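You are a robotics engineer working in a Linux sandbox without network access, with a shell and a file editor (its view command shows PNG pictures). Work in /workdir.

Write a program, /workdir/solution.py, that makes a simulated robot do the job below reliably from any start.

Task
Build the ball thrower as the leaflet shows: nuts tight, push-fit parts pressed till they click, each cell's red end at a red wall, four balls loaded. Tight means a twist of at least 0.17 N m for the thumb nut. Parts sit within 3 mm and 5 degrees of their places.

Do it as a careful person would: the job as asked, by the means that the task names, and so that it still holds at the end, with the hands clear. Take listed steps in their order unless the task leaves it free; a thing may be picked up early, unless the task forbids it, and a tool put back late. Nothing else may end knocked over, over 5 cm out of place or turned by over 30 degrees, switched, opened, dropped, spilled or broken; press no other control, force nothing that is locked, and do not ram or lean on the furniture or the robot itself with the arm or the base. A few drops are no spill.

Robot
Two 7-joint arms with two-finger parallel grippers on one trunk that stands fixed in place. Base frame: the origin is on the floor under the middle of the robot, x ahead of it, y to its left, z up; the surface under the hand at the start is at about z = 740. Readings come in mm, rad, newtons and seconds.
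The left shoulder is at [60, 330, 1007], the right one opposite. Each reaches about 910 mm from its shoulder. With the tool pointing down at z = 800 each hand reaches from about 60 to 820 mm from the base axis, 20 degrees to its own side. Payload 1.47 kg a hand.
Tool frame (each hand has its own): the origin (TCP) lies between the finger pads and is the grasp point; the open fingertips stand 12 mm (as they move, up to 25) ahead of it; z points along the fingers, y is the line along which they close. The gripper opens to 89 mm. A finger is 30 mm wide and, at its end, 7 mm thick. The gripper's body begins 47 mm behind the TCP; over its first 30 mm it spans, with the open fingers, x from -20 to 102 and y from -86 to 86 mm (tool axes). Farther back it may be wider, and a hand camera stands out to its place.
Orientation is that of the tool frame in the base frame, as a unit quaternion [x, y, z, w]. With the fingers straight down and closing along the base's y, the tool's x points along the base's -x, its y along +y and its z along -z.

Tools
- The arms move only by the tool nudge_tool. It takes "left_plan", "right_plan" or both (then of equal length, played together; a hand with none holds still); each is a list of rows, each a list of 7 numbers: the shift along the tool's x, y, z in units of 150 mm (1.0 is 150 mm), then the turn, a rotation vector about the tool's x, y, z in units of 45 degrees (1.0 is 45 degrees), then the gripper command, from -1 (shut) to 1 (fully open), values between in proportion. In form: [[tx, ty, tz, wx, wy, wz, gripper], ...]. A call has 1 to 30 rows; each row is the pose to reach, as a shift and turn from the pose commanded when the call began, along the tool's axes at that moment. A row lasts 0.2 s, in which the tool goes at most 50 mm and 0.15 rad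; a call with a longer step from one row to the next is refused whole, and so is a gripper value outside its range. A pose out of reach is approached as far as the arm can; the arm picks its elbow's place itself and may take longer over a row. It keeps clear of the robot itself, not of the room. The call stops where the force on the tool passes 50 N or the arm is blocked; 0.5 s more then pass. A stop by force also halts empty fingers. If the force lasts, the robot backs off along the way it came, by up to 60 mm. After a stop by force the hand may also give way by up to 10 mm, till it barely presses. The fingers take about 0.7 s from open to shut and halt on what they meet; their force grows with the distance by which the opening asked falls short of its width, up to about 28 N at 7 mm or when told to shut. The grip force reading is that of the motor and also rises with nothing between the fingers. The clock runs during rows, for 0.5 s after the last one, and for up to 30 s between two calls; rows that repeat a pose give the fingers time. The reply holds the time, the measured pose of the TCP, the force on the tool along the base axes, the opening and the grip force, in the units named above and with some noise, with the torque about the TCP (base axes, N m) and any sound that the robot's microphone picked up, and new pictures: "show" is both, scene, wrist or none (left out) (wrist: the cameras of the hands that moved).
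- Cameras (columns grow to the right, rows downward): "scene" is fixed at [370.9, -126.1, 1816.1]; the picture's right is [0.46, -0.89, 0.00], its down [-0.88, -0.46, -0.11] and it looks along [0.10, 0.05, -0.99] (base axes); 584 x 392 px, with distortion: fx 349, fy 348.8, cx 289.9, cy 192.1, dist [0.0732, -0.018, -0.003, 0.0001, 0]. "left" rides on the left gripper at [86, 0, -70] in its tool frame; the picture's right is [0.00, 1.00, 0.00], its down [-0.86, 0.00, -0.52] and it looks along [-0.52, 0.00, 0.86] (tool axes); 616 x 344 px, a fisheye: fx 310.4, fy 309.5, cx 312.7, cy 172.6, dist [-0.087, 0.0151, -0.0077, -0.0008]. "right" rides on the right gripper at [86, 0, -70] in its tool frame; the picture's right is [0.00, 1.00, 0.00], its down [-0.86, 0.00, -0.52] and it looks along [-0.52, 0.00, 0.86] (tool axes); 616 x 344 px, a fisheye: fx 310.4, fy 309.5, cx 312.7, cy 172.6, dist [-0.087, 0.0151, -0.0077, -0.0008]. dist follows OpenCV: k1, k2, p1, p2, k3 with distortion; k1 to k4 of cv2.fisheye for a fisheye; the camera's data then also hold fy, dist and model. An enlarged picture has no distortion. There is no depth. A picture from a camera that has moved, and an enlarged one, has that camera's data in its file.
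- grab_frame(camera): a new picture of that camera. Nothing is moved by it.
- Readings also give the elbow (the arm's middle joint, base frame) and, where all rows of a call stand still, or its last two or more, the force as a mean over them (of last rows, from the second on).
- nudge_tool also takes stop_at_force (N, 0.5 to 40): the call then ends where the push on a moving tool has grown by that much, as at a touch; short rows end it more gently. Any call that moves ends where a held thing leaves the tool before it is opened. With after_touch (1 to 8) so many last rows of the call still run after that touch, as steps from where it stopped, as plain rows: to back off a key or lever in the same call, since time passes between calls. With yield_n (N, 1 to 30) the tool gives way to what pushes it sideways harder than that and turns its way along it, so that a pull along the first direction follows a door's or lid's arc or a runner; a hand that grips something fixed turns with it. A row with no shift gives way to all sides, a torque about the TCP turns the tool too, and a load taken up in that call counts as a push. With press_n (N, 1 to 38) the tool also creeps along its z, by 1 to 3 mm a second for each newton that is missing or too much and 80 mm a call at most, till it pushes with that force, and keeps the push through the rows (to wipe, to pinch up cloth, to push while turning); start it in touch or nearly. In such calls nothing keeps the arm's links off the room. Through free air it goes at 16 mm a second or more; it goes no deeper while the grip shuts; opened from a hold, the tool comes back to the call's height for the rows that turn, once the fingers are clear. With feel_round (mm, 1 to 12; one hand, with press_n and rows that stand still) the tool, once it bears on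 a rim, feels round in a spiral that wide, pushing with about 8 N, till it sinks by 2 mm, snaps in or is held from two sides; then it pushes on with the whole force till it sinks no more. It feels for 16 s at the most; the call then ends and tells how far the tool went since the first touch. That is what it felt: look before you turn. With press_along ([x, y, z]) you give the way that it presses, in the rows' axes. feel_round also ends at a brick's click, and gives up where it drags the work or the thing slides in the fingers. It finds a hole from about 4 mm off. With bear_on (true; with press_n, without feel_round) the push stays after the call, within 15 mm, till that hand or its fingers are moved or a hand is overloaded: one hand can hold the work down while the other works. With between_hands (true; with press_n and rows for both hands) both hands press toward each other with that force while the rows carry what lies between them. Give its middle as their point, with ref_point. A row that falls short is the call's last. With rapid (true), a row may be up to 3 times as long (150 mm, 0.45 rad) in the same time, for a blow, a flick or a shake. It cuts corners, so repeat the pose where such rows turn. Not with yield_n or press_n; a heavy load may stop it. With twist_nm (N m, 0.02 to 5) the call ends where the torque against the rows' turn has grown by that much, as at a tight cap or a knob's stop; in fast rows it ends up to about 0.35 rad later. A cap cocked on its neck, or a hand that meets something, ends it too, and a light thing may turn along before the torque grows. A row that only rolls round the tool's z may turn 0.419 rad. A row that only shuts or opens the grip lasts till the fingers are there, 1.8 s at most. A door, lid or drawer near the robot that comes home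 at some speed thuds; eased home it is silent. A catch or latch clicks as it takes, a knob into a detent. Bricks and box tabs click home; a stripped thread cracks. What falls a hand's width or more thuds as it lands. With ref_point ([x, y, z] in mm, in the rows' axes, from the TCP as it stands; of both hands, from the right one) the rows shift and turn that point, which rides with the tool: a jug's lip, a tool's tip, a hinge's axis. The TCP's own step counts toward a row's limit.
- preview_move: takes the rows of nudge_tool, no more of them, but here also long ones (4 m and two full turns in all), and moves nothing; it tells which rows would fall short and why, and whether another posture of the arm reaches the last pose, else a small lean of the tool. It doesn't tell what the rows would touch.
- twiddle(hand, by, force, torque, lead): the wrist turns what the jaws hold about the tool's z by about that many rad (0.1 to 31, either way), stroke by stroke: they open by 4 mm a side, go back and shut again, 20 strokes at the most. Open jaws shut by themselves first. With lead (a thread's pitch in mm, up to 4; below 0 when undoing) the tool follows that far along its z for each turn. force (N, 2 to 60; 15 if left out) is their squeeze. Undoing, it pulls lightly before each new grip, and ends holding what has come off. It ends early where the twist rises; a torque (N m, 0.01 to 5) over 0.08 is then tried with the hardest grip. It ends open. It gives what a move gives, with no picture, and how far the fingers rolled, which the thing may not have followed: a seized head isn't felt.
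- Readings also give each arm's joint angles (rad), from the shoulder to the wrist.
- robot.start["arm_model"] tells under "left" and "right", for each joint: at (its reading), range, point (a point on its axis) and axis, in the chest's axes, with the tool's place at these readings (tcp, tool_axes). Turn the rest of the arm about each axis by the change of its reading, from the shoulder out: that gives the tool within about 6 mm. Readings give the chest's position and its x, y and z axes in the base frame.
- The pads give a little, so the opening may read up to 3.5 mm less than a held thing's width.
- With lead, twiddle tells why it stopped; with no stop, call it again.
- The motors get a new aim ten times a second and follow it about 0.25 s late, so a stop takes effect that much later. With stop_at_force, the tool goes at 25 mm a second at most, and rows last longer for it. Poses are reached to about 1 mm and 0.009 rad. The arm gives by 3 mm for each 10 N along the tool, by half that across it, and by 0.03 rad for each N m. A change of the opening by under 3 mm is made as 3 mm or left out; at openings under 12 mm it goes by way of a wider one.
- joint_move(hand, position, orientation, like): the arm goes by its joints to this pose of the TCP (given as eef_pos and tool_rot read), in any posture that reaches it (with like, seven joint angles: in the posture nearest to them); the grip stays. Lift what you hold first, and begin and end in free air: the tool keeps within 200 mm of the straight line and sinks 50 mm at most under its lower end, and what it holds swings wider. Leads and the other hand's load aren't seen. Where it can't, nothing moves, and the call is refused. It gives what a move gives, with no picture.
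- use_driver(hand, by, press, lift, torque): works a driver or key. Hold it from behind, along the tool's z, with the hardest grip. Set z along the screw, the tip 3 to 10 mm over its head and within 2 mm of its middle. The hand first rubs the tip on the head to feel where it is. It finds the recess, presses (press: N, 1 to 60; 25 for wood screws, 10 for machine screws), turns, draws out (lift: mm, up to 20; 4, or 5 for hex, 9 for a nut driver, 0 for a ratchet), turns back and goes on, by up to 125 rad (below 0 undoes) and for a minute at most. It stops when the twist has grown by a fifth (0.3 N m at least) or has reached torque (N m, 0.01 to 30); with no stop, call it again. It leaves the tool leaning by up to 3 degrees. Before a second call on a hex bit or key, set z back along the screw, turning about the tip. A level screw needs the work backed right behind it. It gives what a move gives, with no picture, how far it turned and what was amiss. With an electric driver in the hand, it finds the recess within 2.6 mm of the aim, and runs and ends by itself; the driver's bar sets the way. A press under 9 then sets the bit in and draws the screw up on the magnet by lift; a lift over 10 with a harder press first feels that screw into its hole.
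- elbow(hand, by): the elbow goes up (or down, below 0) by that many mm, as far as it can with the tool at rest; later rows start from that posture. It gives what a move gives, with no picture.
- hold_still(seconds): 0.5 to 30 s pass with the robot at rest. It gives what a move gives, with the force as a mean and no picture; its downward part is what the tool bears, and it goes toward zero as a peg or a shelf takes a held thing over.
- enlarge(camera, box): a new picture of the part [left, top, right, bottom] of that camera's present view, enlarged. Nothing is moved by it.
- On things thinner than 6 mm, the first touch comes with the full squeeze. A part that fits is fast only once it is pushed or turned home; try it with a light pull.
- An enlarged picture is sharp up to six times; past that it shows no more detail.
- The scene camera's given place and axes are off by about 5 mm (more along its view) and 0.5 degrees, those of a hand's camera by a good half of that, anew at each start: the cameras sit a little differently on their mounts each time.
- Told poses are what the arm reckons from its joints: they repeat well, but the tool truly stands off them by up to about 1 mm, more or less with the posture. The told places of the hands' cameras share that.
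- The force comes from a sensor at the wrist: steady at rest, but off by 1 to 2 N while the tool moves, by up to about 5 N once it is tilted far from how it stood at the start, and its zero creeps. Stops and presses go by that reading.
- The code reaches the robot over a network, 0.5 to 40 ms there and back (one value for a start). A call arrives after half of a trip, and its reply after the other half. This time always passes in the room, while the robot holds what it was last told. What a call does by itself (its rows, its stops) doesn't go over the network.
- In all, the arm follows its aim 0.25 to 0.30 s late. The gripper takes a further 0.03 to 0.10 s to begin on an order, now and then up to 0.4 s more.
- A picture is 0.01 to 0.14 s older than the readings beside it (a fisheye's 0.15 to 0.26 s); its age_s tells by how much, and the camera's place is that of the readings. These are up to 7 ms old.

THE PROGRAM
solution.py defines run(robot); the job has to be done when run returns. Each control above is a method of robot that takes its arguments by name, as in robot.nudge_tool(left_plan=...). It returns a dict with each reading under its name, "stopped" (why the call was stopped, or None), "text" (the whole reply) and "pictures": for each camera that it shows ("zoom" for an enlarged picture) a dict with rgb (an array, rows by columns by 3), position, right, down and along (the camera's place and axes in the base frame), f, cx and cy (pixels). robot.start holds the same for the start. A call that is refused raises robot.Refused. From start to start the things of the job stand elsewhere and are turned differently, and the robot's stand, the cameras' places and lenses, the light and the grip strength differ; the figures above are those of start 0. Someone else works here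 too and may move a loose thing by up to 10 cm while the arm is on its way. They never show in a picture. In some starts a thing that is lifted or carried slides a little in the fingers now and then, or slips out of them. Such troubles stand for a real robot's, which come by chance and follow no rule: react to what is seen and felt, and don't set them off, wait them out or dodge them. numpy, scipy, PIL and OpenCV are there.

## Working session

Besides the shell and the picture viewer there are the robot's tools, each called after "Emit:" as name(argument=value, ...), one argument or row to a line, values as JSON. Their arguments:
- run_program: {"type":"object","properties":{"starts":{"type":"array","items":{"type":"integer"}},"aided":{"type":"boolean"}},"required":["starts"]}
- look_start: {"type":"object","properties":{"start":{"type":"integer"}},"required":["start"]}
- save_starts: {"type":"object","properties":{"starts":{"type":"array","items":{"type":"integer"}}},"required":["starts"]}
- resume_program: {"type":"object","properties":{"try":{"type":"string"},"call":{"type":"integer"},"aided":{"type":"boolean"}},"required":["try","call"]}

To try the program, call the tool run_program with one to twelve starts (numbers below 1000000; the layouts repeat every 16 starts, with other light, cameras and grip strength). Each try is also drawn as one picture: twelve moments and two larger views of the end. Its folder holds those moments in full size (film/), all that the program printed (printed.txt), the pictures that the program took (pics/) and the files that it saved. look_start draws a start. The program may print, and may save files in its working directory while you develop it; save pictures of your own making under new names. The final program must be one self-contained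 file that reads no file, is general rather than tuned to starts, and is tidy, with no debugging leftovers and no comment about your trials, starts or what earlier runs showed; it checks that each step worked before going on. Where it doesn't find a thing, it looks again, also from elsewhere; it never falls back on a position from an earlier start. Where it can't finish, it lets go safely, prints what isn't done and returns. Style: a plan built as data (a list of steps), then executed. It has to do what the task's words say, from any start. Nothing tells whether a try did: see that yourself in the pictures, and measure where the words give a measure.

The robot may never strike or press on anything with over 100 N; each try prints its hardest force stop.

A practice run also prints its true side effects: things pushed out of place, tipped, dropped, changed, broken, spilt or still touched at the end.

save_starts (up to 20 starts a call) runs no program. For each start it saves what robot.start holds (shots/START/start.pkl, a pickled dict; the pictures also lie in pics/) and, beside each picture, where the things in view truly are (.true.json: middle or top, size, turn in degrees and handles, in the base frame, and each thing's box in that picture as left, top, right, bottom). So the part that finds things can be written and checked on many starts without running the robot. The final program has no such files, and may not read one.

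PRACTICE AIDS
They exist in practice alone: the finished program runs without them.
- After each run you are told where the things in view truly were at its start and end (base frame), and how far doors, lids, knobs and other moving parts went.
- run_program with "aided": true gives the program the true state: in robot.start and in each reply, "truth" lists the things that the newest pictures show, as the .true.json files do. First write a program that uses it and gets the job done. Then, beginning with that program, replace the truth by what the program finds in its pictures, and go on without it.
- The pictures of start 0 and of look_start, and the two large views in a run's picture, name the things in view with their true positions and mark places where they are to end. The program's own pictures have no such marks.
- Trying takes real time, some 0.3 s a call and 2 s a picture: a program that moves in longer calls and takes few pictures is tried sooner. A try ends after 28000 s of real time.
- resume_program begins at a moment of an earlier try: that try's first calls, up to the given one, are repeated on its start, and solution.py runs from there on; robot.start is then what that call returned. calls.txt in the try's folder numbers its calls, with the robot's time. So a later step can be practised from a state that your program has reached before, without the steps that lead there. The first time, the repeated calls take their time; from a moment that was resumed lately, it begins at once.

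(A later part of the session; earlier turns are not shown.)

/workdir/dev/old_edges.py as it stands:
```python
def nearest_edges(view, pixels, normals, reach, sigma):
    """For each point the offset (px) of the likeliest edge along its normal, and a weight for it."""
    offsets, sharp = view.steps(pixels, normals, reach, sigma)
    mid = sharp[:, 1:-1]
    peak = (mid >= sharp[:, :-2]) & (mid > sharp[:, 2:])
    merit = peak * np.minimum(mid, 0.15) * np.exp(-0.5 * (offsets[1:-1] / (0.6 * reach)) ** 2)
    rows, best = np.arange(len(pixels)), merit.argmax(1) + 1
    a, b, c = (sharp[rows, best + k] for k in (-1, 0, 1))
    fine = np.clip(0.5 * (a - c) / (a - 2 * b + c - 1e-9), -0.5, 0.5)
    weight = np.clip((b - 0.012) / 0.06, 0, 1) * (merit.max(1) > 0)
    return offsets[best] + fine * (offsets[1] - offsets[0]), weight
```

```bash
cd /workdir && cat src/30_view.py src/32_fit.py
```

```text
# ---------------------------------------------------------------- pictures

class View:
    """One picture and its camera; told is where the robot says that the camera was, mount corrects that."""

    def __init__(self, picture, mount=Pose()):
        self.rgb = np.ascontiguousarray(picture["rgb"])
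        axes = np.stack([picture[k] for k in ("right", "down", "along")], 1)
        self.told = Pose(picture["position"], Rotation.from_matrix(axes).as_matrix())
        self.camera = self.told * mount
        self.focal = np.array([picture["f"], picture.get("fy", picture["f"])], float)
        self.centre = np.array([picture["cx"], picture["cy"]], float)
        self.model, self.dist = picture.get("model"), picture.get("dist")
        self.size = np.array(self.rgb.shape[1::-1])
        self.smooth = {}

    def project(self, points, camera=None):
        camera = camera or self.camera
        q = (points - camera.p) @ camera.R
        if self.model == "fisheye":
            r = np.hypot(q[..., 0], q[..., 1]) + 1e-9
            t = np.arctan2(r, q[..., 2])
            bent = t * np.polyval([*self.dist[::-1], 1], np.minimum(t, 1.15) ** 2)
            flat = q[..., :2] * (np.where(t < 1.15, bent, 50) / r)[..., None]
        else:
            flat = q[..., :2] / np.maximum(q[..., 2:], 1e-3)
            if self.model:
                flat = flat * np.polyval([self.dist[1], self.dist[0], 1], np.minimum((flat ** 2).sum(-1), 1.5))[..., None]
        return flat * self.focal + self.centre

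    def within(self, pixels, margin=3):
        return ((pixels > margin) & (pixels < self.size - 1 - margin)).all(-1)

    def scale(self, point):
        """Pixels for a millimetre at that point."""
        return self.focal[0] / np.linalg.norm(point - self.camera.p)

    def blurred(self, sigma):
        sigma = max(0.7, round(sigma * 2) / 2)
        if sigma not in self.smooth:
            self.smooth[sigma] = cv2.GaussianBlur(self.rgb.astype(np.float32), (0, 0), sigma)
        return self.smooth[sigma]

    def steps(self, pixels, normals, reach, sigma):
        """Offsets along the normals (px), and how sharply the colour changes there."""
        pitch = max(0.5, sigma / 2)
        offsets = np.arange(-np.ceil(reach / pitch) - 2, np.ceil(reach / pitch) + 3) * pitch
        profile = 0
        for aside in (-1.5 * sigma, 0, 1.5 * sigma):
            at = (pixels + aside * normals[:, ::-1] * [1, -1])[:, None] + offsets[:, None] * normals[:, None]
            profile = profile + cv2.remap(self.blurred(sigma), at.astype(np.float32), None, cv2.INTER_LINEAR,
                                          borderMode=cv2.BORDER_REPLICATE)
        change = (profile[:, 2:] - profile[:, :-2]) / (profile.mean(1, keepdims=True) + 75)
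        return offsets[1:-1], np.linalg.norm(change, axis=-1) * max(sigma, 1) / (2 * pitch)


def hidden(points, eye, things):
    """Which points the things, pairs of a shape and its pose, hide from the eye."""
    gone = np.zeros(len(points), bool)
    for shape, pose in things:
        back = pose.inverse()
        gone[~gone] = shape.hides(back(points[~gone]), back(eye))
    return gone


def edge_points(view, shape, pose, others, most=700):
    """The shape's edge points that the view can see (in the shape's frame), with their tangents."""
    points, tangents, seen = shape.outline(pose.inverse()(view.camera.p))
    index = np.flatnonzero(seen & view.within(view.project(pose(points)), 6))
    index = index[::len(index) // (2 * most) + 1]
    index = index[~hidden(pose(points[index]), view.camera.p, [(shape, pose), *others])]
    return points[index], tangents[index]


def edges_across(view, pixels, normals, scale, reach, keep):
    """The sharpest edges within reach along each normal: their offsets (mm) and how plain they are (0 to 1)."""
    offsets, sharp = view.steps(pixels, normals, reach * scale, float(np.clip(0.2 * scale, 0.7, 2.0)))
    a, b, c = sharp[:, :-2], sharp[:, 1:-1], sharp[:, 2:]
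    height = np.where((b >= a) & (b > c), b, 0)
    place = offsets[1:-1] + np.clip(0.5 * (a - c) / (a - 2 * b + c - 1e-9), -0.5, 0.5) * (offsets[1] - offsets[0])
    best = np.argsort(-height, 1)[:, :keep]
    height = np.take_along_axis(height, best, 1)
    plain = 0.7 * np.clip((height - 0.012) / 0.03, 0, 1) + 0.3 * np.clip((height - 0.04) / 0.1, 0, 1)
    return np.take_along_axis(place, best, 1) / scale, plain


def best_state(slopes, places, plain, state, reach):
    """Searches for the state (in units of the spread) that lays the most model edges on picture edges."""
    chance = np.random.default_rng(0)
    grid = np.arange(-reach - 1, reach + 1.01, 0.08)
    rows, tried = np.arange(len(slopes)), state[None]
    for blur, stride, children in ((0.9, 0.5 * reach, 1500), (0.8, 0.8, 40), (0.6, 0.6, 40), (0.45, 0.4, 40),
                                   (0.3, 0.25, 40), (0.25, 0.15, 40)):
        table = (plain[..., None] * np.exp(-0.5 * ((grid - places[..., None]) / blur) ** 2)).max(1)
        table[:, [0, -1]] = 0
        shape = np.linalg.cholesky(np.linalg.inv(np.eye(6) + 2 * slopes.T @ slopes / (len(slopes) * stride ** 2)))
        steps = chance.standard_normal((children, len(tried), 6)) @ shape.T
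        tried = np.vstack([tried, (tried + steps).reshape(-1, 6)])
        index = np.clip(((tried - state) @ slopes.T - grid[0]) / 0.08 + 0.5, 0, len(grid) - 1).astype(int)
        merit = table[rows, index].mean(1) - 0.006 * (tried ** 2).sum(1)
        tried = tried[np.argsort(-merit)[:16]]
    return tried[0]


def fit(view, shape, guess, spread, others=(), reach=4.0, axes=np.eye(3), start=None):
    """Fits a shape's edges to a picture. spread: the guess's likely error along (mm) and about (degrees) the axes.

    Returns the pose and the share of the edges that the picture bears out.
    """
    spread = np.r_[spread[:3], np.radians(spread[3:])]
    both, about = np.kron(np.eye(2), axes), guess(shape.middle)
    state, weights = np.zeros(6), np.zeros(1)
    if start is not None:
        state = both.T @ np.r_[start(shape.middle) - about, Rotation.from_matrix(start.R @ guess.R.T).as_rotvec()] / spread

    def posed(state):
        return guess.changed(both @ (state * spread), about)

    for wide in (reach, 0, 0) if reach < 2.5 else (reach, 1.5, 0, 0):
        pose = posed(state)
        points, tangents = edge_points(view, shape, pose, others, 250 if wide else 700)
        if len(points) < 12:
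            return pose, 0.0
        pixels, scale = view.project(pose(points)), view.scale(pose(points).mean(0))
        normals = unit(view.project(pose(points + 0.1 * tangents)) - pixels)[:, ::-1] * [1, -1]
        slopes = np.stack([((view.project(posed(state + nudge)(points)) - pixels) * normals).sum(1)
                           for nudge in 0.01 * np.eye(6)], 1) / (0.01 * scale)
        places, plain = edges_across(view, pixels, normals, scale, wide + 1, 6 if wide else 3)
        if wide:
            state = best_state(slopes, places, plain, state, wide)
            continue
        first, blur = state, max(0.17, 0.6 / scale)
        for _ in range(5):
            misses = places - (slopes @ (state - first))[:, None]
            merit = plain / (1 + (misses / blur) ** 2) ** 2
            weights, misses = merit.max(1), misses[np.arange(len(misses)), merit.argmax(1)]
            trust = weights / (0.25 * blur) ** 2 * min(1.0, 40 / (weights.sum() + 1e-9))
            state = state + np.linalg.solve(slopes.T @ (slopes * trust[:, None]) + np.eye(6),
                                            slopes.T @ (trust * misses) - state)
    return posed(state), float(weights.mean())
```

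```bash
cd /workdir && cat src/40_arm.py src/50_bench.py src/60_work.py
```

```text
# ---------------------------------------------------------------- the arms

FULL_OPENING = 88.8
CAMERA = Pose((86, 0, -70), turn(Y, -31.13) @ turn(Z, 90))


class Trouble(Exception):
    """A step did not go as planned."""


def down(yaw=0.0, pitch=0.0):
    """The tool pointing down: at yaw 0 its camera is on the robot's side; a pitch below 0 leans the fingers away."""
    return turn(Z, yaw) @ np.diag([-1.0, 1.0, -1.0]) @ turn(Y, pitch)


def lean_and_yaw(R):
    """Splits a tool's orientation into its lean from straight down (a rotation vector) and its yaw."""
    lean = unit(np.cross(-Z, R[:, 2])) * np.radians(angle_between(-Z, R[:, 2]))
    upright = Rotation.from_rotvec(-lean).as_matrix() @ R
    return lean, float(np.degrees(np.arctan2(-upright[1, 0], -upright[0, 0])))


class Arm:
    """One arm with its gripper and camera. aim is the pose that it was last told to keep."""

    def __init__(self, robot, side, readings):
        self.robot, self.side, self.readings = robot, side, readings
        self.sign = 1 if side == "left" else -1
        self.shoulder = np.add(readings["chest position"], readings["arm_model"][side]["point"][0])
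        self.aim, self.opening = self.pose, min(self.width, FULL_OPENING)
        self.mount, self.lens = Pose(), View(readings["pictures"][side])
        self.heard = ""

    @property
    def pose(self):
        return Pose(self.readings[self.side + "_eef_pos"],
                    Rotation.from_quat(self.readings[self.side + "_tool_rot"]).as_matrix())

    @property
    def width(self):
        return self.readings[self.side + "_grip_width"]

    @property
    def force(self):
        return np.array(self.readings[self.side + "_wrist_force"])

    def call(self, name, **arguments):
        reply = getattr(self.robot, name)(**arguments)
        self.readings.update(reply)
        self.heard += reply["text"]
        return reply

    def posture(self, tool):
        """At that pose of the tool: the distance from shoulder to wrist, the wrist's bend and its wind (0 to 360)."""
        along = tool.R[:, 2]
        heel = forearm = tool.p - 247 * along - self.shoulder
        for _ in range(3):
            out = unit(forearm - along * (forearm @ along))
            wrist = heel - 76 * out
            stretch = np.linalg.norm(wrist)
            dip = np.arccos(min(1, (351.2 ** 2 + stretch ** 2 - 297.6 ** 2) / (2 * 351.2 * stretch))) + 0.22
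            forearm = np.cos(dip) * wrist + np.sin(dip) * stretch * unit(wrist * wrist[2] - Z * stretch ** 2)
        wind = np.degrees(np.arctan2(out @ tool.R[:, 1], -out @ tool.R[:, 0]))
        return stretch, angle_between(forearm, along), (-self.sign * wind) % 360

    def strain(self, tool):
        """How awkward that pose is for the arm; infinite if it is out of reach."""
        stretch, bend, wind = self.posture(tool)
        if not (230 < stretch < 636 and 14 < bend < 165 and 8 < wind < 345):
            return np.inf
        return stretch / 300 + max(0, stretch - 620) / 10 + max(0, 25 - bend) / 10 + max(0, 35 - wind) / 8 + abs(wind - 70) / 150

    def play(self, poses, **options):
        """One call of nudge_tool through these poses."""
        back, grip = self.aim.inverse(), float(np.clip(2 * self.opening / FULL_OPENING - 1, -1, 1))
        rows = [[*(back(pose.p) / 150), *(Rotation.from_matrix(back.R @ pose.R).as_rotvec() * 4 / np.pi), grip]
                for pose in poses]
        reply = self.call("nudge_tool", **{self.side + "_plan": np.array(rows).tolist()}, **options)
        off, askew = poses[-1].gap(self.pose)
        if reply["stopped"] or "press_n" in options or off > 6 or askew > 3:
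            self.aim = self.pose
        else:
            self.aim = poses[-1].blend(self.pose, 0.4)
        return reply

    def move(self, *corners, pace=45.0, rest=0, **options):
        """Straight lines through the corners, pace mm a row; rest: rows to stand still at the end."""
        poses = [self.aim]
        for corner in corners:
            last = poses[-1]
            far, angle = last.gap(corner)
            count = max(1, int(np.ceil(max(far / pace, angle / 8))))
            poses += [last.blend(corner, (k + 1) / count) for k in range(count)]
        poses = poses[1:] + poses[-1:] * rest
        while poses:
            count = next((k for k, pose in enumerate(poses[:30]) if self.aim.gap(pose)[1] > 165), 30)
            reply = self.play(poses[:count], **options)
            poses = [] if reply["stopped"] else poses[count:]
        return reply

    def go(self, *corners, **options):
        """A move through free air, which has to arrive."""
        reply = self.move(*corners, **options)
        off, askew = corners[-1].gap(self.pose)
        if reply["stopped"] or off > 6 or askew > 3:
            raise Trouble(f"the {self.side} hand did not arrive ({reply['stopped'] or 'out of reach'})")

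    def sweep(self, start, goal):
        """Corners from one pose to another that turn the wrist the way round that stays within its range."""
        (lean0, yaw0), (lean1, yaw1) = lean_and_yaw(start.R), lean_and_yaw(goal.R)
        wound = np.degrees(self.readings[self.side + "_joint angles"][6]) + 180
        change = self.sign * (self.posture(goal)[2] - wound)
        change += wrap(yaw1 - yaw0 - change)
        count = int(abs(change) / 60) + 1
        return [Pose(start.p + share * (goal.p - start.p),
                     Rotation.from_rotvec(lean0 + share * (lean1 - lean0)).as_matrix() @ down(yaw0 + share * change))
                for share in np.arange(1, count + 1) / count]

    def grip(self, opening):
        self.opening = opening
        aim = self.aim
        self.play([aim])
        self.aim = aim

    @property
    def fingers(self):
        return hand_shape(round(self.width), False), self.pose

    def calibrate(self, view):
        """Finds the open fingers in a picture, which tells where the camera truly sits. True if they were found."""
        view.camera = view.told
        tool = view.told * CAMERA.inverse()
        seen, support = fit(view, hand_shape(FULL_OPENING, False), tool, (3, 3, 3, 0.3, 0.3, 0.3), reach=9, axes=tool.R)
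        if support > 0.4:
            self.mount = Pose((tool.p - seen.p) @ view.told.R)
        view.camera = view.told * self.mount
        return support > 0.4

    def look(self):
        return View(self.call("grab_frame", camera=self.side)["pictures"][self.side], self.mount)

    def look_at(self, points):
        """An enlarged picture that holds these points."""
        pixels = self.lens.project(points, self.pose * CAMERA * self.mount)
        pixels = np.clip(pixels, 0, self.lens.size)
        size = np.clip(np.ptp(pixels, axis=0), 90, 300)
        low = np.clip((pixels.min(0) + pixels.max(0) - size) / 2, 0, self.lens.size - size)
        reply = self.call("enlarge", camera=self.side, box=[int(edge) for edge in (*low, *(low + size))])
        return View(reply["pictures"]["zoom"], self.mount)


# ---------------------------------------------------------------- what is on the bench

@dataclass(eq=False)
class Thing:
    kind: Kind
    pose: Pose
    fitted: bool = False     # whether it is in its place on the base

    @property
    def solid(self):
        return self.kind.shape, self.pose

    @property
    def middle(self):
        return self.pose(self.kind.shape.middle)

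    @property
    def corners(self):
        return self.pose(list(itertools.product(*zip(self.kind.shape.low, self.kind.shape.high))))


def clearance(points, solids, enough=8.0):
    """The least distance from the points to the solids."""
    least = enough
    for shape, pose in solids:
        local = pose.inverse()(points)
        near = local[((local > shape.low - least) & (local < shape.high + least)).all(1)]
        if len(near):
            least = min(least, shape.distance(near).min())
    return least


def spun(pose, degrees):
    return pose * Pose(R=turn(Z, degrees))


# ---------------------------------------------------------------- the work

@dataclass
class Grasp:
    """hold: the tool's pose in the part's frame; the spins turn a round part's frame where it lies and where it goes."""
    cost: float
    arm: Arm = None
    hold: Pose = None
    pick_spin: float = 0
    place_spin: float = 0


class Builder:
    def __init__(self, robot):
        readings = dict(robot.start)
        self.arms = [Arm(robot, side, readings) for side in ("left", "right")]
        self.things, self.base, self.level = [], None, 740.0

    def solids(self, *but):
        return [thing.solid for thing in self.things if thing not in but]

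    # ---- moving about

    def park(self, arm):
        goal = Pose(arm.shoulder + [290, -60 if arm.sign > 0 else 0, -10], down(45 * arm.sign))
        if arm.aim.gap(goal)[0] > 10:
            self.travel(arm, goal, alone=False)

    def travel(self, arm, goal, load=None, alone=True, rest=2):
        """Up, across and down to the goal. load: a held part's shape and its pose in the tool's frame."""
        if alone:
            self.park(self.arms[arm.sign > 0])
        start, body = arm.aim, hand_shape(round(arm.opening)).points[::5]
        if load:
            body = np.vstack([body, load[1](load[0].points[::7])])
        way = [start, *arm.sweep(start, goal)]
        way = [a.blend(b, share) for a, b in zip(way, way[1:]) for share in np.linspace(0, 1, 8)]
        height = min(start.p[2], goal.p[2])
        for thing in self.things:
            low, high = thing.corners.min(0), thing.corners.max(0)
            for pose in way:
                points = pose(body)
                over = ((points[:, :2] > low[:2] - 30) & (points[:, :2] < high[:2] + 30)).all(1)
                if over.any():
                    height = max(height, high[2] + 20 + pose.p[2] - points[over, 2].min())
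        first, last = (pose.shifted(Z * max(0, height - pose.p[2])) for pose in (start, goal))
        rise = [first, first] if first.p[2] > start.p[2] + 1 else []
        fall = [last, goal] if last.p[2] > goal.p[2] + 1 else []
        arm.go(*rise, *arm.sweep(first, last), *fall, rest=rest)

    # ---- choosing a grasp

    def crowding(self, tool, openings, solids):
        """How tight the room is for the hand on its way down to that pose; infinite if it would touch something."""
        points = np.vstack([tool(hand_shape(round(opening)).points) for opening in openings])
        room = min(points[:, 2].min() - self.level + 3, 8)
        points = points[points[:, 2] < self.level + 250]
        room = clearance(np.vstack([points, points[::3] + 20 * Z, points[::3] + 45 * Z]), solids, room)
        return np.inf if room < 0.6 else 3 / room - 3 / 8

    def best_spin(self, arm, kind, pose, hold, rise, openings, solids, budget):
        """The cheapest way for the arm to hold a part at that pose: its cost, and the spin of the part's frame."""
        ranked = []
        for spin in np.arange(0, 360, kind.period or 15):
            tool = spun(pose, spin) * hold
            lean = angle_between(tool.R[:, 2], -Z)
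            if lean < 56 and abs(tool.R[2, 1]) < 0.2:
                strain = max(arm.strain(tool), arm.strain(tool.shifted(rise * Z)))
                ranked.append((strain + lean / 15 + 5 * abs(tool.R[2, 1]), spin, tool))
        best = (budget, None)
        for cost, spin, tool in sorted(ranked, key=lambda option: option[0]):
            if cost < best[0]:
                best = min(best, (cost + self.crowding(tool, openings, solids), spin), key=lambda option: option[0])
        return best if best[1] is not None else (np.inf, 0)

    def choose_grasp(self, part, seat, entry, arms):
        kind, best = part.kind, Grasp(np.inf)
        options = []
        for flip, pitch in itertools.product((0, 180) if kind.period == 360 else (0,), range(-180, 180, 10)):
            R = down(flip, pitch)
            lean = angle_between(seat.R @ R[:, 2], -Z)
            for (rank, depth), aside in itertools.product(enumerate(kind.depths), (0, -5, 5)):
                hold = Pose(kind.grip + R @ [aside, 0, depth - finger_reach(kind.width)], R)
                options.append((0.8 * rank + abs(aside) / 8, lean, hold))
        solids = self.solids(part)
        for cost, lean, hold in sorted(options, key=lambda option: option[0] + option[1] / 7.5):
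            for arm in arms:
                if lean > 56 or cost + lean / 15 > best.cost:
                    continue
                place, place_spin = self.best_spin(arm, kind, seat, hold, entry + 15, (kind.width, kind.width + 7),
                                                   solids, best.cost - cost)
                if place < np.inf:
                    pick, pick_spin = self.best_spin(arm, kind, part.pose, hold, 70, (kind.width, kind.width + 14),
                                                     solids, best.cost - cost - place)
                    if pick < np.inf:
                        best = Grasp(cost + place + pick, arm, hold, pick_spin, place_spin)
        return best
```

```bash
cd /workdir && cat dev/x_common.py dev/x2.py dev/mkresume.py dev/sh.py dev/core.py
```

```text
import pickle, time
np.set_printoptions(precision=2, suppress=True, linewidth=200)
LAY=[(BASE,0,0,0,0),(PLATE,170,35.5,10,90),(MOTOR,-170,5.5,0,0),(MOTOR,-230,5.5,0,0),(SPACER,-170,-59,0,0),(SPACER,-225,-59,0,0),(NUT,-289,-54,0,0),(NUT,-349,-54,0,0),
(WHEEL,245,155.5,0,0),(WHEEL,335,155.5,0,0),(CELL,330,0.4,9.2,0),(CELL,330,-54.6,9.2,0),(BOARD,255,15.3,0,0),(KNOB,255,77.3,0,0),(SERVO,245,-54.6,0,0),(FEEDER,-175.3,84.5,0,0),(TUBE,-86.4,164,0,0)]+[(BALL,x,y,20,0) for x in(-250,-320) for y in (85,155)]
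def lay_out(b,O):
    b.things=[Thing(k,O*Pose((x,y,z),turn(Z,a)@(turn(Y,90) if k is CELL else np.eye(3)))) for k,x,y,z,a in LAY]; b.base=b.things[0]; b.level=O.p[2]
def rel(a,b):
    return np.r_[b.inverse()(a.p),np.degrees(Rotation.from_matrix(b.R.T@a.R).as_rotvec())]
_call=Arm.call
def _logged(self,name,**a):
    r=_call(self,name,**a)
    if name not in('grab_frame','enlarge'):
        extra={k:v for k,v in a.items() if not k.endswith('_plan')}
        lines=[l for l in r['text'].split('\n') if not l.startswith(('left_','right_','time_s','chest')) and 'joints allow' not in l]
        if extra or r['stopped'] or VERBOSE or any('ound' in l for l in lines): print(f"   [{r['time_s']:.1f}] {name} {extra} pos {self.pose.p} F {self.force} M {np.array(r[self.side+'_moment'])} w {self.width} g {r[self.side+'_grasp_force']} |",' / '.join(lines)[:400])
    return r
Arm.call=_logged
VERBOSE=False
def overlay(name,v,things,occ=()):
    im=(255*(v.rgb/255.)**0.65).astype(np.uint8).copy()
    for (sh,po),col in zip(things,[(0,255,255),(255,0,255),(255,255,0)]*9):
        P,T=edge_points(v,sh,po,[t for t in things if t[1] is not po]+list(occ),3000)
        for q in v.project(po(P)): cv2.circle(im,tuple((q*16).astype(int)),13,col,-1,cv2.LINE_AA,4)
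    cv2.imwrite(name+'.png',im[::-1,::-1,::-1]); v.smooth={}
    pickle.dump(dict(view={k:(x if not isinstance(x,Pose) else (x.p,x.R)) for k,x in v.__dict__.items()},poses=[(p.p,p.R) for _,p in things],occ=[(p.p,p.R) for _,p in occ]),open(name+'.pk','wb'))
import base64
CALLS=[0]
_logged2=Arm.call
def _counted(self,name,**a):
    CALLS[0]+=1; return _logged2(self,name,**a)
Arm.call=_counted
KN={k.name:k for k in list(globals().values()) if isinstance(k,Kind)}
def dump_state(b,step):
    pp=lambda p:(p.p,p.R)
    S=dict(calls=CALLS[0],step=step,level=b.level,things=[(t.kind.name,pp(t.pose),t.fitted) for t in b.things],
           arms=[(pp(a.mount),pp(a.aim),a.opening) for a in b.arms])
    pickle.dump(S,open(f'state{step:02d}.pk','wb')); print(f'=== step {step} after call {CALLS[0]} t={b.arms[0].readings["time_s"]}')
def load_state(robot,blob):
    S,start=pickle.loads(base64.b64decode(blob)); start['pictures']={k:{**v,'rgb':np.zeros((344,616,3),np.uint8)} for k,v in start['pictures'].items()}
    robot.start={**start,**{k:v for k,v in robot.start.items() if k!='pictures'}}
    b=Builder(robot); b.level=S['level']; b.things=[Thing(KN[n],Pose(*p),f) for n,p,f in S['things']]; b.base=b.things[0]; CALLS[0]=S['calls']
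    for a,(m,aim,o) in zip(b.arms,S['arms']): a.mount,a.aim,a.opening=Pose(*m),Pose(*aim),o
    return b,S['step']
BLOB=None
P=lambda x,y,z,R=np.eye(3):Pose((x,y,z),R)
SEATS=[(MOTOR,P(47.5,-50,18),11,6),(MOTOR,P(-47.5,-50,18),11,6),(SPACER,P(96,-50,18),47,0),(SPACER,P(-96,-50,18),47,0),(PLATE,P(0,-50,48.7),36,0),(NUT,P(96,-50,54),11,0),(NUT,P(-96,-50,54),11,0),
(WHEEL,P(-47.5,-50,68),16,25),(WHEEL,P(47.5,-50,68),16,25),(CELL,P(-78,16,28.7,turn(Y,90)),17,25),(CELL,P(-78,56,28.7,turn(Y,90)),17,25),(BOARD,P(78,38,18),6,25),(KNOB,P(88,38,36.5),12,20),(SERVO,P(0,61.5,35.5),16,20),(FEEDER,P(0,6,18),9,25),(TUBE,P(0,6,106),10,20)]+[(BALL,P(0,6,240),0,0)]*4
def pad(t,m): 
    c=t.corners; return c+m*unit(c-c.mean(0))
def upright_to(pose,seat,kind):
    if kind.period: return min((spun(seat,a) for a in range(0,360,kind.period)),key=lambda s:s.gap(pose)[1])
    rel=seat.R.T@pose.R
    return spun(seat,np.degrees(np.arctan2(rel[1,0]-rel[0,1],rel[0,0]+rel[1,1])))
def one(b,k):
    kind,seat,entry,press=SEATS[k]; tag=f's{k:02d}'
    part=next(t for t in b.things if t.kind is kind and not t.fitted)
    g=b.choose_grasp(part,b.base.pose*seat,entry,b.arms); arm=g.arm
    part.pose=spun(part.pose,g.pick_spin); tool=part.pose*g.hold
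    print(kind.name,arm.side,'cost',g.cost,'lean',angle_between(tool.R[:,2],-Z))
    arm.opening=min(kind.width+14,FULL_OPENING)
    rise=part.corners[:,2].max()+15-tool(hand_shape(round(arm.opening)).points)[:,2].min()
    b.travel(arm,tool.shifted(rise*Z))
    v=arm.look_at(pad(part,12)); occ=[arm.fingers]+b.solids(part)
    pose,q=fit(v,kind.shape,part.pose,(3,3,0.3,0.2,0.2,2),occ); print(' lying',rel(pose,part.pose),round(q,2)); part.pose=pose
    overlay(tag+'a',v,[part.solid],occ)
    tool=part.pose*g.hold
    arm.move(tool,pace=5,stop_at_force=6)
    arm.grip(0); held=arm.pose.inverse()*part.pose; held.p[1]=0 
    print(' width',arm.width,'F',arm.force,'held',held.p,'t',arm.readings['time_s'])
    S=spun(b.base.pose*seat,g.place_spin); b.things.remove(part)
    b.travel(arm,S.shifted((entry+6)*Z)*held.inverse(),load=(kind.shape,held)); 
    def measure(name):
        nonlocal held
        part.pose=arm.pose*held
        v=arm.look_at(np.vstack([pad(part,15),S.p+[[45,45,0],[-45,-45,0],[45,-45,0],[-45,45,0]]])); occ=[arm.fingers]+b.solids(b.base)
        base,qb=fit(v,BASE.shape,b.base.pose,(2,2,1.5,.3,.3,.5),occ+[part.solid])
        pose,q=fit(v,kind.shape,part.pose,(1.5,.5,.6,.5,1.2,.5),occ+[(BASE.shape,base)],axes=arm.pose.R)
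        T=upright_to(pose,base*seat,kind)
        print(' ',name,'base',rel(base,b.base.pose),round(qb,2),'held moved',rel(pose,arm.pose*Pose(held.p,held.R)),round(q,2),'| part-seat',base.R.T@(pose.p-T.p),rel(pose,T)[3:],'w',arm.width)
        overlay(tag+name,v,[(BASE.shape,base),(kind.shape,pose)],occ)
        held=arm.pose.inverse()*pose
        return T
    T=measure('b'); goal=T*held.inverse()
    if goal.shifted((entry+6)*Z).gap(arm.pose)[0]>1.5: arm.go(goal.shifted((entry+10)*Z),goal.shifted((entry+4)*Z),pace=6)
    if kind is not BALL:
        arm.move(goal.shifted((entry+2)*Z),goal.shifted(-2*Z),pace=3,stop_at_force=4)
        print('  after touch: off',b.base.pose.R.T@(arm.pose.p-goal.p))
        if press:
            for f in ([press] if press<10 else [press/2,press]):
                arm.play([arm.aim]*8,press_n=f,press_along=list(arm.aim.R.T@-Z)); print('  after press: off',b.base.pose.R.T@(arm.pose.p-goal.p))
            arm.move(arm.pose.shifted(press*0.3*Z*0),rest=1)
        if kind is NUT:
            for _ in range(2):
                arm.call('twiddle',hand=arm.side,by=25,torque=0.25,lead=1.0); arm.aim=arm.pose
                print('  after twiddle: off',b.base.pose.R.T@(arm.pose.p-goal.p))
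            arm.opening=kind.width+8
        else: measure('c')
    arm.grip(kind.width+8); here=arm.aim
    arm.move(here.shifted(35*Z),pace=15,rest=2)
    part.pose=T; part.fitted=True
    if kind is not BALL:
        b.things.append(part)
        v=arm.look_at(np.vstack([pad(part,15),S.p+[[45,45,0],[-45,-45,0],[45,-45,0],[-45,45,0]]])); occ=[arm.fingers]+b.solids(b.base,part)
        base,qb=fit(v,BASE.shape,b.base.pose,(2,2,1.5,.3,.3,.5),occ+[part.solid]); T=upright_to(T,base*seat,kind)
        pose,q=fit(v,kind.shape,T,(.5,.5,4,1,1,1),occ+[(BASE.shape,base)],reach=6)
        print('  final base',rel(base,b.base.pose),round(qb,2),'part-seat',base.R.T@(pose.p-T.p),rel(pose,T)[3:],round(q,2))
        overlay(tag+'d',v,[(BASE.shape,base),(kind.shape,pose)],occ)
        part.pose=b.base.pose*base.inverse()*pose
def run(robot):
    if BLOB: b,first=load_state(robot,BLOB)
    else:
        b=Builder(robot); lay_out(b,Pose((513.66,-47.26,748),turn(Z,-88.33))); first=0
        for a in b.arms: print(a.calibrate(a.lens),a.mount.p)
    for k in range(first,LAST):
        dump_state(b,k); t=time.time(); one(b,k); print('  real',round(time.time()-t))
    dump_state(b,LAST)
LAST=7
import sys,pickle,base64,glob
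run,step=sys.argv[1],int(sys.argv[2])
S=pickle.load(open(f'/workdir/runs/{run}/state{step:02d}.pk','rb')); st=pickle.load(open('/workdir/shots/0/start.pkl','rb'))
st=dict(arm_model=st['arm_model'],pictures={k:{a:b for a,b in v.items() if a!='rgb'} for k,v in st['pictures'].items()},**{'chest position':st['chest position']})
open('/workdir/dev/x_blob.py','w').write('BLOB=%r\n'%base64.b64encode(pickle.dumps((S,st))))
print('resume',run,'call',S['calls'])
import sys,numpy as np
from PIL import Image,ImageDraw
cols=int(sys.argv[1]); size=int(sys.argv[2]); ims=[]
for f in sys.argv[3:]:
    im=Image.open(f).convert('RGB'); im.thumbnail((size,size)); c=Image.new('RGB',(size,im.size[1])); c.paste(im); ImageDraw.Draw(c).text((4,4),f[-22:],fill=(255,255,0)); ims.append(np.array(c))
h=max(i.shape[0] for i in ims); ims=[np.pad(i,((0,h-i.shape[0]),(0,0),(0,0))) for i in ims]; ims+=[np.zeros_like(ims[0])]*(-len(ims)%cols)
Image.fromarray(np.vstack([np.hstack(ims[i:i+cols]) for i in range(0,len(ims),cols)])).save('/tmp/o.png')
import glob,os
for _f in sorted(glob.glob('/workdir/src/[0-9]*.py')): exec(compile(open(_f).read(),_f,'exec'))
exec(open('/workdir/dev/old_edges.py').read())
```

```bash
cd /workdir && cat dev/measure.py dev/m_parts.py; cat dev/colours.py | head -60
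```

```text
import sys,pickle,glob,json; sys.path.insert(0,'/workdir/dev')
from core import *
from PIL import Image
def views(pat):
    out=[]
    for f in sorted(glob.glob(pat)):
        v=View(pickle.load(open(f,'rb'))); v.key=f.rsplit('_',1)[0]; v.name=f; out.append(v)
    return out
def six(s): return Pose().changed(np.array(s,float),np.zeros(3))
def draw(v,things,occ=(),g=0.65,sc=1):
    im=(255*(v.rgb/255.)**g).astype(np.uint8).copy()
    if sc!=1: im=cv2.resize(im,None,fx=sc,fy=sc,interpolation=cv2.INTER_CUBIC)
    for sh,po in things:
        P,T,real=sh.outline(po.inverse()(v.camera.p)); P=po(P[real]); P=P[~hidden(P,v.camera.p,list(things)+list(occ))]
        uv=v.project(P); uv=uv[v.within(uv)]
        for q in uv: cv2.circle(im,tuple((((q+0.5)*sc-0.5)*16).astype(int)),14,(0,255,255),-1,cv2.LINE_AA,4)
    return im
def bundle(vs,build,D,prior,sched=(3,3,2,2,1.2,1.2,0.7,0.7,0.5,0.5,0.35,0.35),free=None,occ=lambda v:[]):
    """D: dict of numbers. build(D)->[(shape,pose)]; camera corrections: D['he0..5'], D[key+'0..5']"""
    keys=sorted({v.key for v in vs})
    for k in keys+['he']:
        for i in range(6):
            D.setdefault(k+str(i),0.); prior.setdefault(k+str(i),(3 if i<3 else 0.006) if k=='he' else (0.4 if i<3 else 0.0007))
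    names=[n for n in D if (free is None or n in free) and prior.get(n,5)>0]; D0=dict(D)
    camn=lambda n: n[:-1] in keys+['he']
    def cam(v,D): return v.told*six([D['he%d'%i]+D[v.key+str(i)] for i in range(6)])
    for reach in sched:
        th=build(D); alt={}
        for n in names:
            if not camn(n): alt[n]=build({**D,n:D[n]+1e-3})
        H=np.zeros((len(names),)*2); b=np.zeros(len(names)); res=[]
        for v in vs:
            v.camera=cam(v,D)
            for j,(sh,po) in enumerate(th):
                P,T,real=sh.outline(po.inverse()(v.camera.p)); P=po(P); T=T@po.R.T
                uv=v.project(P); ok=real&v.within(uv,8)
                if ok.sum()<5: continue
                ok[ok]=~hidden(P[ok],v.camera.p,th+occ(v))
                if ok.sum()<5: continue
                t=v.project(P[ok]+0.1*T[ok])-uv[ok]; nrm=unit(t)[:,::-1]*[1,-1]; s=v.scale(P[ok].mean(0))
                off,w=nearest_edges(v,uv[ok],nrm,reach*s,max(0.7,reach*s/5)); r=off/s
                w=w/(1+(r/(0.3*reach))**2)**2; res.append(np.c_[r,w])
                J=np.zeros((ok.sum(),len(names)))
                for i,n in enumerate(names):
                    if camn(n):
                        if n[:-1] not in ('he',v.key): continue
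                        e=1e-3 if int(n[-1])<3 else 1e-5
                        J[:,i]=((v.project(P[ok],cam(v,{**D,n:D[n]+e}))-uv[ok])*nrm).sum(1)/s/e
                    else:
                        s2,p2=alt[n][j]; Q=p2(s2.outline(p2.inverse()(v.camera.p))[0])
                        if len(Q)==len(P): J[:,i]=((v.project(Q[ok])-uv[ok])*nrm).sum(1)/s/1e-3
                w=w/0.3**2
                H+=J.T@(J*w[:,None]); b+=J.T@(w*r)
        pr=np.array([1/prior.get(n,5)**2 for n in names]); cur=np.array([D[n]-(0 if camn(n) else D0[n]) for n in names])
        dx=np.linalg.solve(H+np.diag(pr),b-pr*cur)
        for n,d in zip(names,dx): D[n]+=d
        res=np.vstack(res)
    print('rms',np.sqrt((res[:,0]**2*res[:,1]).sum()/res[:,1].sum()),'w',res[:,1].mean())
    for v in vs: v.camera=cam(v,D)
    sd=np.sqrt(np.diag(np.linalg.inv(H+np.diag(pr))))
    print(', '.join(f'{n}={D[n]:.2f}'+(f'(±{e:.1f})' if e>0.25 else '') for n,e in zip(names,sd) if not camn(n)))
    for k in ['he']+keys: 
        if k+'0' in names and k=='he': print(k,[round(float(D[k+str(i)]*(1 if i<3 else 57.3)),2) for i in range(6)])
    return build(D)
def sheet(ims,cols,fn,size=None):
    if size: ims=[cv2.resize(i,(size,size),interpolation=cv2.INTER_AREA) for i in ims]
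    h=max(i.shape[0] for i in ims); w=max(i.shape[1] for i in ims)
    ims=[np.pad(i,((0,h-i.shape[0]),(0,w-i.shape[1]),(0,0))) for i in ims]
    ims=ims+[np.zeros_like(ims[0])]*(-len(ims)%cols)
    Image.fromarray(np.vstack([np.hstack(ims[i:i+cols]) for i in range(0,len(ims),cols)])).save(fn)
class A:
    def __init__(s,D): s.__dict__.update(D)
from measure import *
O=Pose((513.66,-47.26,748),turn(Z,-88.33))
def put(s,d,R=np.eye(3),z=0): return [(s.done(),O*Pose((d.x,d.y,z),turn(Z,getattr(d,'yaw',0))@R))]
def servo(D):
    d=A(D); s=Shape(1.2)
    s.box(-d.l,d.l,-d.w,d.w,0,d.h,0).box(-d.tl,-d.l,-d.w,d.w,d.t0,d.t1,0).box(d.l,d.tl,-d.w,d.w,d.t0,d.t1,0)
    s.lathe([(d.r,d.h),(d.r,d.h2)],0,(d.ox,0)).lathe([(d.r2,d.h2),(d.r2,d.h3)],0,(d.ox,0)).box(d.ox+3,d.al,-d.aw,d.aw,d.a0,d.h3,0)
    return put(s,d)
def board(D):
    d=A(D); s=Shape(1.2)
    s.box(-d.l,d.l,-d.w,d.w,d.p0,d.p1,0).box(-d.l1,d.l1,d.hi,d.ho,0,d.p0,0,'sb').box(-d.l2,d.l2,-d.ho,-d.hi,0,d.p0,0,'sb')
    for i in range(5): 
        x=d.f0+i*d.fp; s.box(x,x+d.ft,-d.fw,d.fw,d.p1,d.fz,0,'ts')
    s.box(d.f0,d.f0+4*d.fp+d.ft,-d.fw,d.fw,d.p1,d.fz-2,0,'b')
    s.box(d.px-d.pw,d.px+d.pw,-d.pw,d.pw,d.p1,d.pz,0).lathe([(d.sr,d.pz),(d.sr,d.sz-1),(d.st,d.sz)],0,(d.px,0),rims=(1,2))
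    return put(s,d)
def knob(D):
    d=A(D); return put(Shape(1.2).lathe([(d.r,0),(d.r,d.h-1),(d.rt,d.h)],0,rims=(0,2)),d)
def cell(D):
    d=A(D); return put(Shape(1.2).lathe([(d.r,-d.l),(d.r,d.b)],0).lathe([(d.r,d.b),(d.r,d.l2)],0,rims=(1,)).circle(d.m,-d.l-0.2),d,turn(Y,90),d.z)
def wheel(D):
    d=A(D); return put(Shape(1.5).lathe([(d.r0,0),(d.r,d.c),(d.r,d.h-d.c),(d.r0,d.h)],0,rims=(0,1,2,3)).circle(d.ro,d.h).circle(d.ri,d.h).circle(d.hub,d.hz).circle(d.bore,d.hz),d)
def motor(D):
    d=A(D); return put(Shape(1.2).lathe([(d.r,0),(d.r,d.b),(d.r,d.h-0.7),(d.rt,d.h)],0).lathe([(d.r2,d.h),(d.r2,d.h2-1),(d.r2t,d.h2)],0).lathe([(d.r3,d.h2),(d.r3,d.h3-1.2),(d.r3t,d.h3)],0),d)
def spacer(D):
    d=A(D); return put(Shape(1.).lathe([(d.r,0),(d.r,d.h)],0,bore=3).circle(d.c,d.h).circle(d.b,d.bz),d)
def nut(D):
    d=A(D); return put(Shape(1.).lathe([(d.r,d.z0),(d.r,d.h)],0,bore=3).circle(d.b,d.h),d)
def ball(D):
    d=A(D); return put(Shape(1.5).sphere(d.r,0),d,z=d.z)
def feeder(D):
    d=A(D); s=Shape(1.5)
    s.box(-d.f,d.f,-d.f,d.f,0,d.z0,0,'sb').box(-d.w,d.w,d.y0,d.y1,d.z0,d.z1,0)
    s.box(-d.w,-d.wi,d.ya,d.y1,d.z1,d.z2,0,'ts').box(d.wi,d.w,d.ya,d.y1,d.z1,d.z2,0,'ts').box(-d.wi,d.wi,d.y1-3,d.y1,d.z1,d.b0,0,'t').box(-d.wi,d.wi,d.y1-3,d.y1,d.b1,d.z2,0,'tb')
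    s.lathe([(d.r,d.z2),(d.r,d.h)],0,(0,d.oy),bore=d.ri).circle(d.rc,d.h,(0,d.oy)).circle(d.ri,d.lz,(0,d.oy))
    return put(s,d)
def tube(D):
    d=A(D); return put(Shape(2).lathe([(d.r,0),(d.r,d.z1)],0,rims=(0,),clear=True).lathe([(d.r1,d.z1),(d.r2,d.h)],0,bore=23).circle(d.r3,d.h).circle(d.r4,d.z1),d)
def plate(D):
    d=A(D); s=Shape(2).box(-d.l,d.l,-d.w,d.w,d.z0,d.z1,0)
    for sg in (-1,1): s.circle(d.r1,d.z1,(sg*d.x1,0)).circle(d.r2,d.z1,(sg*d.x2,0))
    return put(s,d)
J=dict(
servo=(servo,dict(x=245,y=-55,yaw=0,l=11.4,w=6.1,h=22.5,tl=16,t0=16,t1=18.5,r=5.8,h2=27,ox=-5.6,r2=3.5,h3=31.5,al=18,aw=2.3,a0=29.5),['007_start0/r?_servo']),
board=(board,dict(x=255,y=15,yaw=0,l=23,w=15,p0=8,p1=9.5,l1=19,l2=21.5,hi=12,ho=14.5,f0=-22,fp=3.2,ft=1,fw=14,fz=24,px=10,pw=6.5,pz=16.5,sr=3,sz=30.5,st=2),['007_start0/r?_board']),
knob=(knob,dict(x=255,y=75,r=9.6,h=17,rt=8.5),['007_start0/r?_knob']),
cell=(cell,dict(x=330,y=1,z=9.2,yaw=0,r=9.1,l=32.5,l2=32.5,b=21,m=5),['007_start0/r?_cell']),
wheel=(wheel,dict(x=244,y=155,r0=25,r=28,c=2.5,h=22,ro=20.5,ri=19,hub=8,hz=22,bore=4.8),['007_start0/r?_wheel']),
motor=(motor,dict(x=-170,y=5,r=12,b=3,h=31,rt=11.3,r2=5.5,h2=50,r2t=4.5,r3=4,h3=67,r3t=2.8),['007_start0/l?_motor']),
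spacer=(spacer,dict(x=-170,y=-60,r=7.5,h=31,c=4.7,b=3.4,bz=29.7),['007_start0/l?_spacer']),
nut=(nut,dict(x=-290,y=-56,r=12.3,z0=4,h=15,b=3.2),['007_start0/l?_nut']),
ball=(ball,dict(x=-251,y=84,z=20,r=20),['007_start0/l?_ball']),
feeder=(feeder,dict(x=-175,y=85,yaw=0,f=15,z0=35.8,w=24.6,y0=-29,y1=24.6,z1=39,wi=21.5,ya=-17.5,z2=82,b0=49.5,b1=63,r=26.6,h=98,oy=0,ri=23.4,rc=24.3,lz=88),['007_start0/l?_feeder','006_start0/l?_z3']),
tube=(tube,dict(x=-90,y=163,r=23,z1=97,r1=23.5,r2=29,h=116,r3=27,r4=21.5),['007_start0/l?_tube']),
plate=(plate,dict(x=170,y=35,yaw=90,l=109,w=21,z0=10,z1=15,r1=6.7,r2=4,x1=47.5,x2=96),['006_start0/p?_z?']))
HE={'r':[1.31,-0.6,0.71,-0.1/57.3,0.09/57.3,0.03/57.3]}
if __name__=='__main__':
  ims=[]
  for n in sys.argv[1:]:
    f,D,pats=J[n]; vs=sum((views('/workdir/runs/'+p+'.pkl') for p in pats),[]); print('==',n,len(vs))
    prior={}
    hand='l' if '/l' in pats[0] else 'r'
    try: he=HE.get(hand) or pickle.load(open('he_l.pk','rb'))
    except Exception: he=None
    if he is not None:
        for i in range(6): D['he%d'%i]=he[i]; prior['he%d'%i]=0
    cams={k+str(i) for k in [v.key for v in vs]+['he'] for i in range(6)}
    bundle(vs,f,D,prior,sched=(4,3,3,2),free={'x','y','yaw'})
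    th=bundle(vs,f,D,prior,sched=(4,3,3,2.5,2,2,1.5,1.5,1.2,1,0.7,0.7,0.5,0.5,0.4) if n in('tube',) else (2,2,1.5,1.5,1.2,1,0.7,0.7,0.5,0.5,0.4))
    pickle.dump(D,open(f'D_{n}.pk','wb'))
    ims+=[draw(v,th)[::-1,::-1] for v in vs[1:5]]
  sheet(ims,4,'/tmp/m.png',440)
from measure import *
SH={n:globals()[n+'_shape']() for n in 'base motor spacer plate nut wheel cell board knob servo feeder tube ball'.split()}
LAY=[('base',0,0,0,0),('plate',170,35.5,10,90),('motor',-170,5.5,0,0),('motor',-230,5.5,0,0),('spacer',-170,-59,0,0),('spacer',-225,-59,0,0),('nut',-289,-54,0,0),('nut',-349,-54,0,0),
('wheel',245,155.5,0,0),('wheel',335,155.5,0,0),('cell',330,0.4,9.2,0),('cell',330,-54.6,9.2,0),('board',255,15.3,0,0),('knob',255,77.3,0,0),('servo',245,-54.6,0,0),('feeder',-175.3,84.5,0,0),('tube',-86.4,164,0,0)]+[('ball',x,y,20,0) for x in(-250,-320) for y in (85,155)]
def truth(i):
    T={}
    for c in ['scene','left','right']:
        for t in json.load(open(f'/workdir/shots/{i%16}/pics/000_{c}.true.json'))['things']: T.setdefault(t['name'],set()).add(tuple(t['centre']))
    b=np.array(list(T['thrower base'])[0]); b[2]=748
    w=np.mean(list(T['flywheel']),0); n=np.mean(list(T['thumb nut']),0); d=w-n
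    yaw=np.degrees(np.arctan2(d[1],d[0])-np.arctan2(155.5+54,290+319))
    O=Pose(b,turn(Z,yaw))
    return [(n,O*Pose((x,y,z),turn(Z,a)@(turn(Y,90) if n=='cell' else np.eye(3)))) for n,x,y,z,a in LAY]
NAMES='ANY WOOD GREY DARK WHITE RED ORANGE YELLOW LIME TEAL BLUE MAT'.split()
if __name__=='__main__':
  np.set_printoptions(precision=2,suppress=True,linewidth=200)
  allc={}
  for i in range(16):
    d=pickle.load(open(f'/workdir/shots/{i}/start.pkl','rb')); tr=truth(i); th=[(SH[n],p) for n,p in tr]
    for c in ('left','right'):
        v=View(d['pictures'][c]); row={}
        tool=Pose(d[c+'_eef_pos'],Rotation.from_quat(d[c+'_tool_rot']).as_matrix())
        for (n,p) in tr:
            s=SH[n]; k=np.arange(0,len(s.points),max(1,len(s.points)//1500)); P=p(s.points[k]); N=s.normals[k]@p.R.T
            ok=(N*unit(v.camera.p-P)).sum(1)>0.5; uv=v.project(P); ok&=v.within(uv)&(np.linalg.norm(uv-v.centre,axis=1)<230)
            if not ok.any(): continue
            ok[ok]=~hidden(P[ok],v.camera.p,th+[(hand_shape(88.8,False),tool)])
            for col in set(s.colours[k][ok])-{0}:
                m=ok&(s.colours[k]==col)
                if m.sum()>30: q=uv[m].round().astype(int); row[(NAMES[col],n)]=np.median(v.rgb[q[:,1],q[:,0]],0)
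        uv=v.project(tr[0][1](np.array([[x,y,0] for x in range(-300,300,20) for y in (-100,110,120,190)]))); q=uv[v.within(uv)].round().astype(int)
        mat=np.median(v.rgb[q[:,1],q[:,0]],0); row['MAT','']=mat
        if i%4==0: print(i,c,'mat',mat,'white',row.get(('WHITE','plate')),'wood',row.get(('WOOD','base')))
        for k,x in row.items(): allc.setdefault(k,[]).append(np.r_[x,x/mat])
  for k,x in sorted(allc.items()):
    x=np.array(x); L=np.log((x[:,:3]+8)/(x[:,:3]/x[:,3:]+8)); f=np.c_[L[:,0]-L[:,1],L[:,2]-L[:,1],np.log((x[:,:3].max(1)+8)/((x[:,:3]/x[:,3:]).max(1)+8))]
    print(k,len(x),'rgb',np.median(x[:,:3],0),'rel',f.mean(0),'sd',f.std(0))
```

```bash
cd /workdir/dev && python3 - <<'E'
import re
s=open('m_parts.py').read()
s=s.replace("HE={'r':[1.31,-0.6,0.71,-0.1/57.3,0.09/57.3,0.03/57.3]}","HE={'r':[1.65,-0.39,1.13,0,0,0],'l':[-0.12,1.46,-3.57,0,0,0]}")
open('m_parts.py','w').write(s)
E
time python3 m_parts.py motor spacer nut ball feeder tube
```

```text
== motor 5
rms 0.3355770852012643 w 0.4495923508231563
x=-170.36, y=4.91
rms 0.05058911747541656 w 0.5513162166431635
x=-170.39, y=5.02, r=12.15, b=4.68, h=30.83, rt=11.34, r2=5.47, h2=48.81, r2t=3.98, r3=4.01, h3=66.85, r3t=2.81
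== spacer 5
rms 0.30643968908058 w 0.5325180248944408
x=-170.64, y=-59.98
rms 0.039815876349118005 w 0.7108286776427596
x=-170.59, y=-59.94, r=7.47, h=31.22, c=4.54, b=3.40(±5.0), bz=29.70(±5.0)
== nut 5
rms 0.3465585644493606 w 0.4654130897319615
x=-290.53, y=-54.89
rms 0.03995410944839433 w 0.714832223971537
x=-290.63(±0.3), y=-54.66, r=12.49, z0=4.32(±0.4), h=14.38(±0.3), b=3.33
== ball 5
rms 0.30883590755226925 w 0.49220198136066134
x=-250.22, y=85.05
rms 0.04150404859775618 w 0.63611476809267
x=-250.19, y=85.23, z=19.35(±0.4), r=19.97
== feeder 10
rms 0.3389778644871059 w 0.4658302092417996
x=-175.02, y=85.18, yaw=0.10
rms 0.05527269781971748 w 0.49939095750354406
x=-175.17, y=84.99, yaw=-0.18, f=15.03, z0=36.43, w=24.98, y0=-28.07, y1=24.79, z1=38.87, wi=21.57, ya=-17.90, z2=83.28, b0=50.13, b1=63.94, r=26.94, h=97.78, oy=0.00, ri=23.90, rc=23.87, lz=89.23
== tube 5
rms 0.40876662608180375 w 0.1353292452923036
x=-89.61, y=163.12
rms 0.07416546668198304 w 0.09562845053939428
x=-88.32, y=164.04, r=23.37, z1=97.20, r1=23.42, r2=28.74, h=117.61, r3=27.33, r4=21.46
real	0m6.906s
user	0m8.250s
sys	0m0.336s
```

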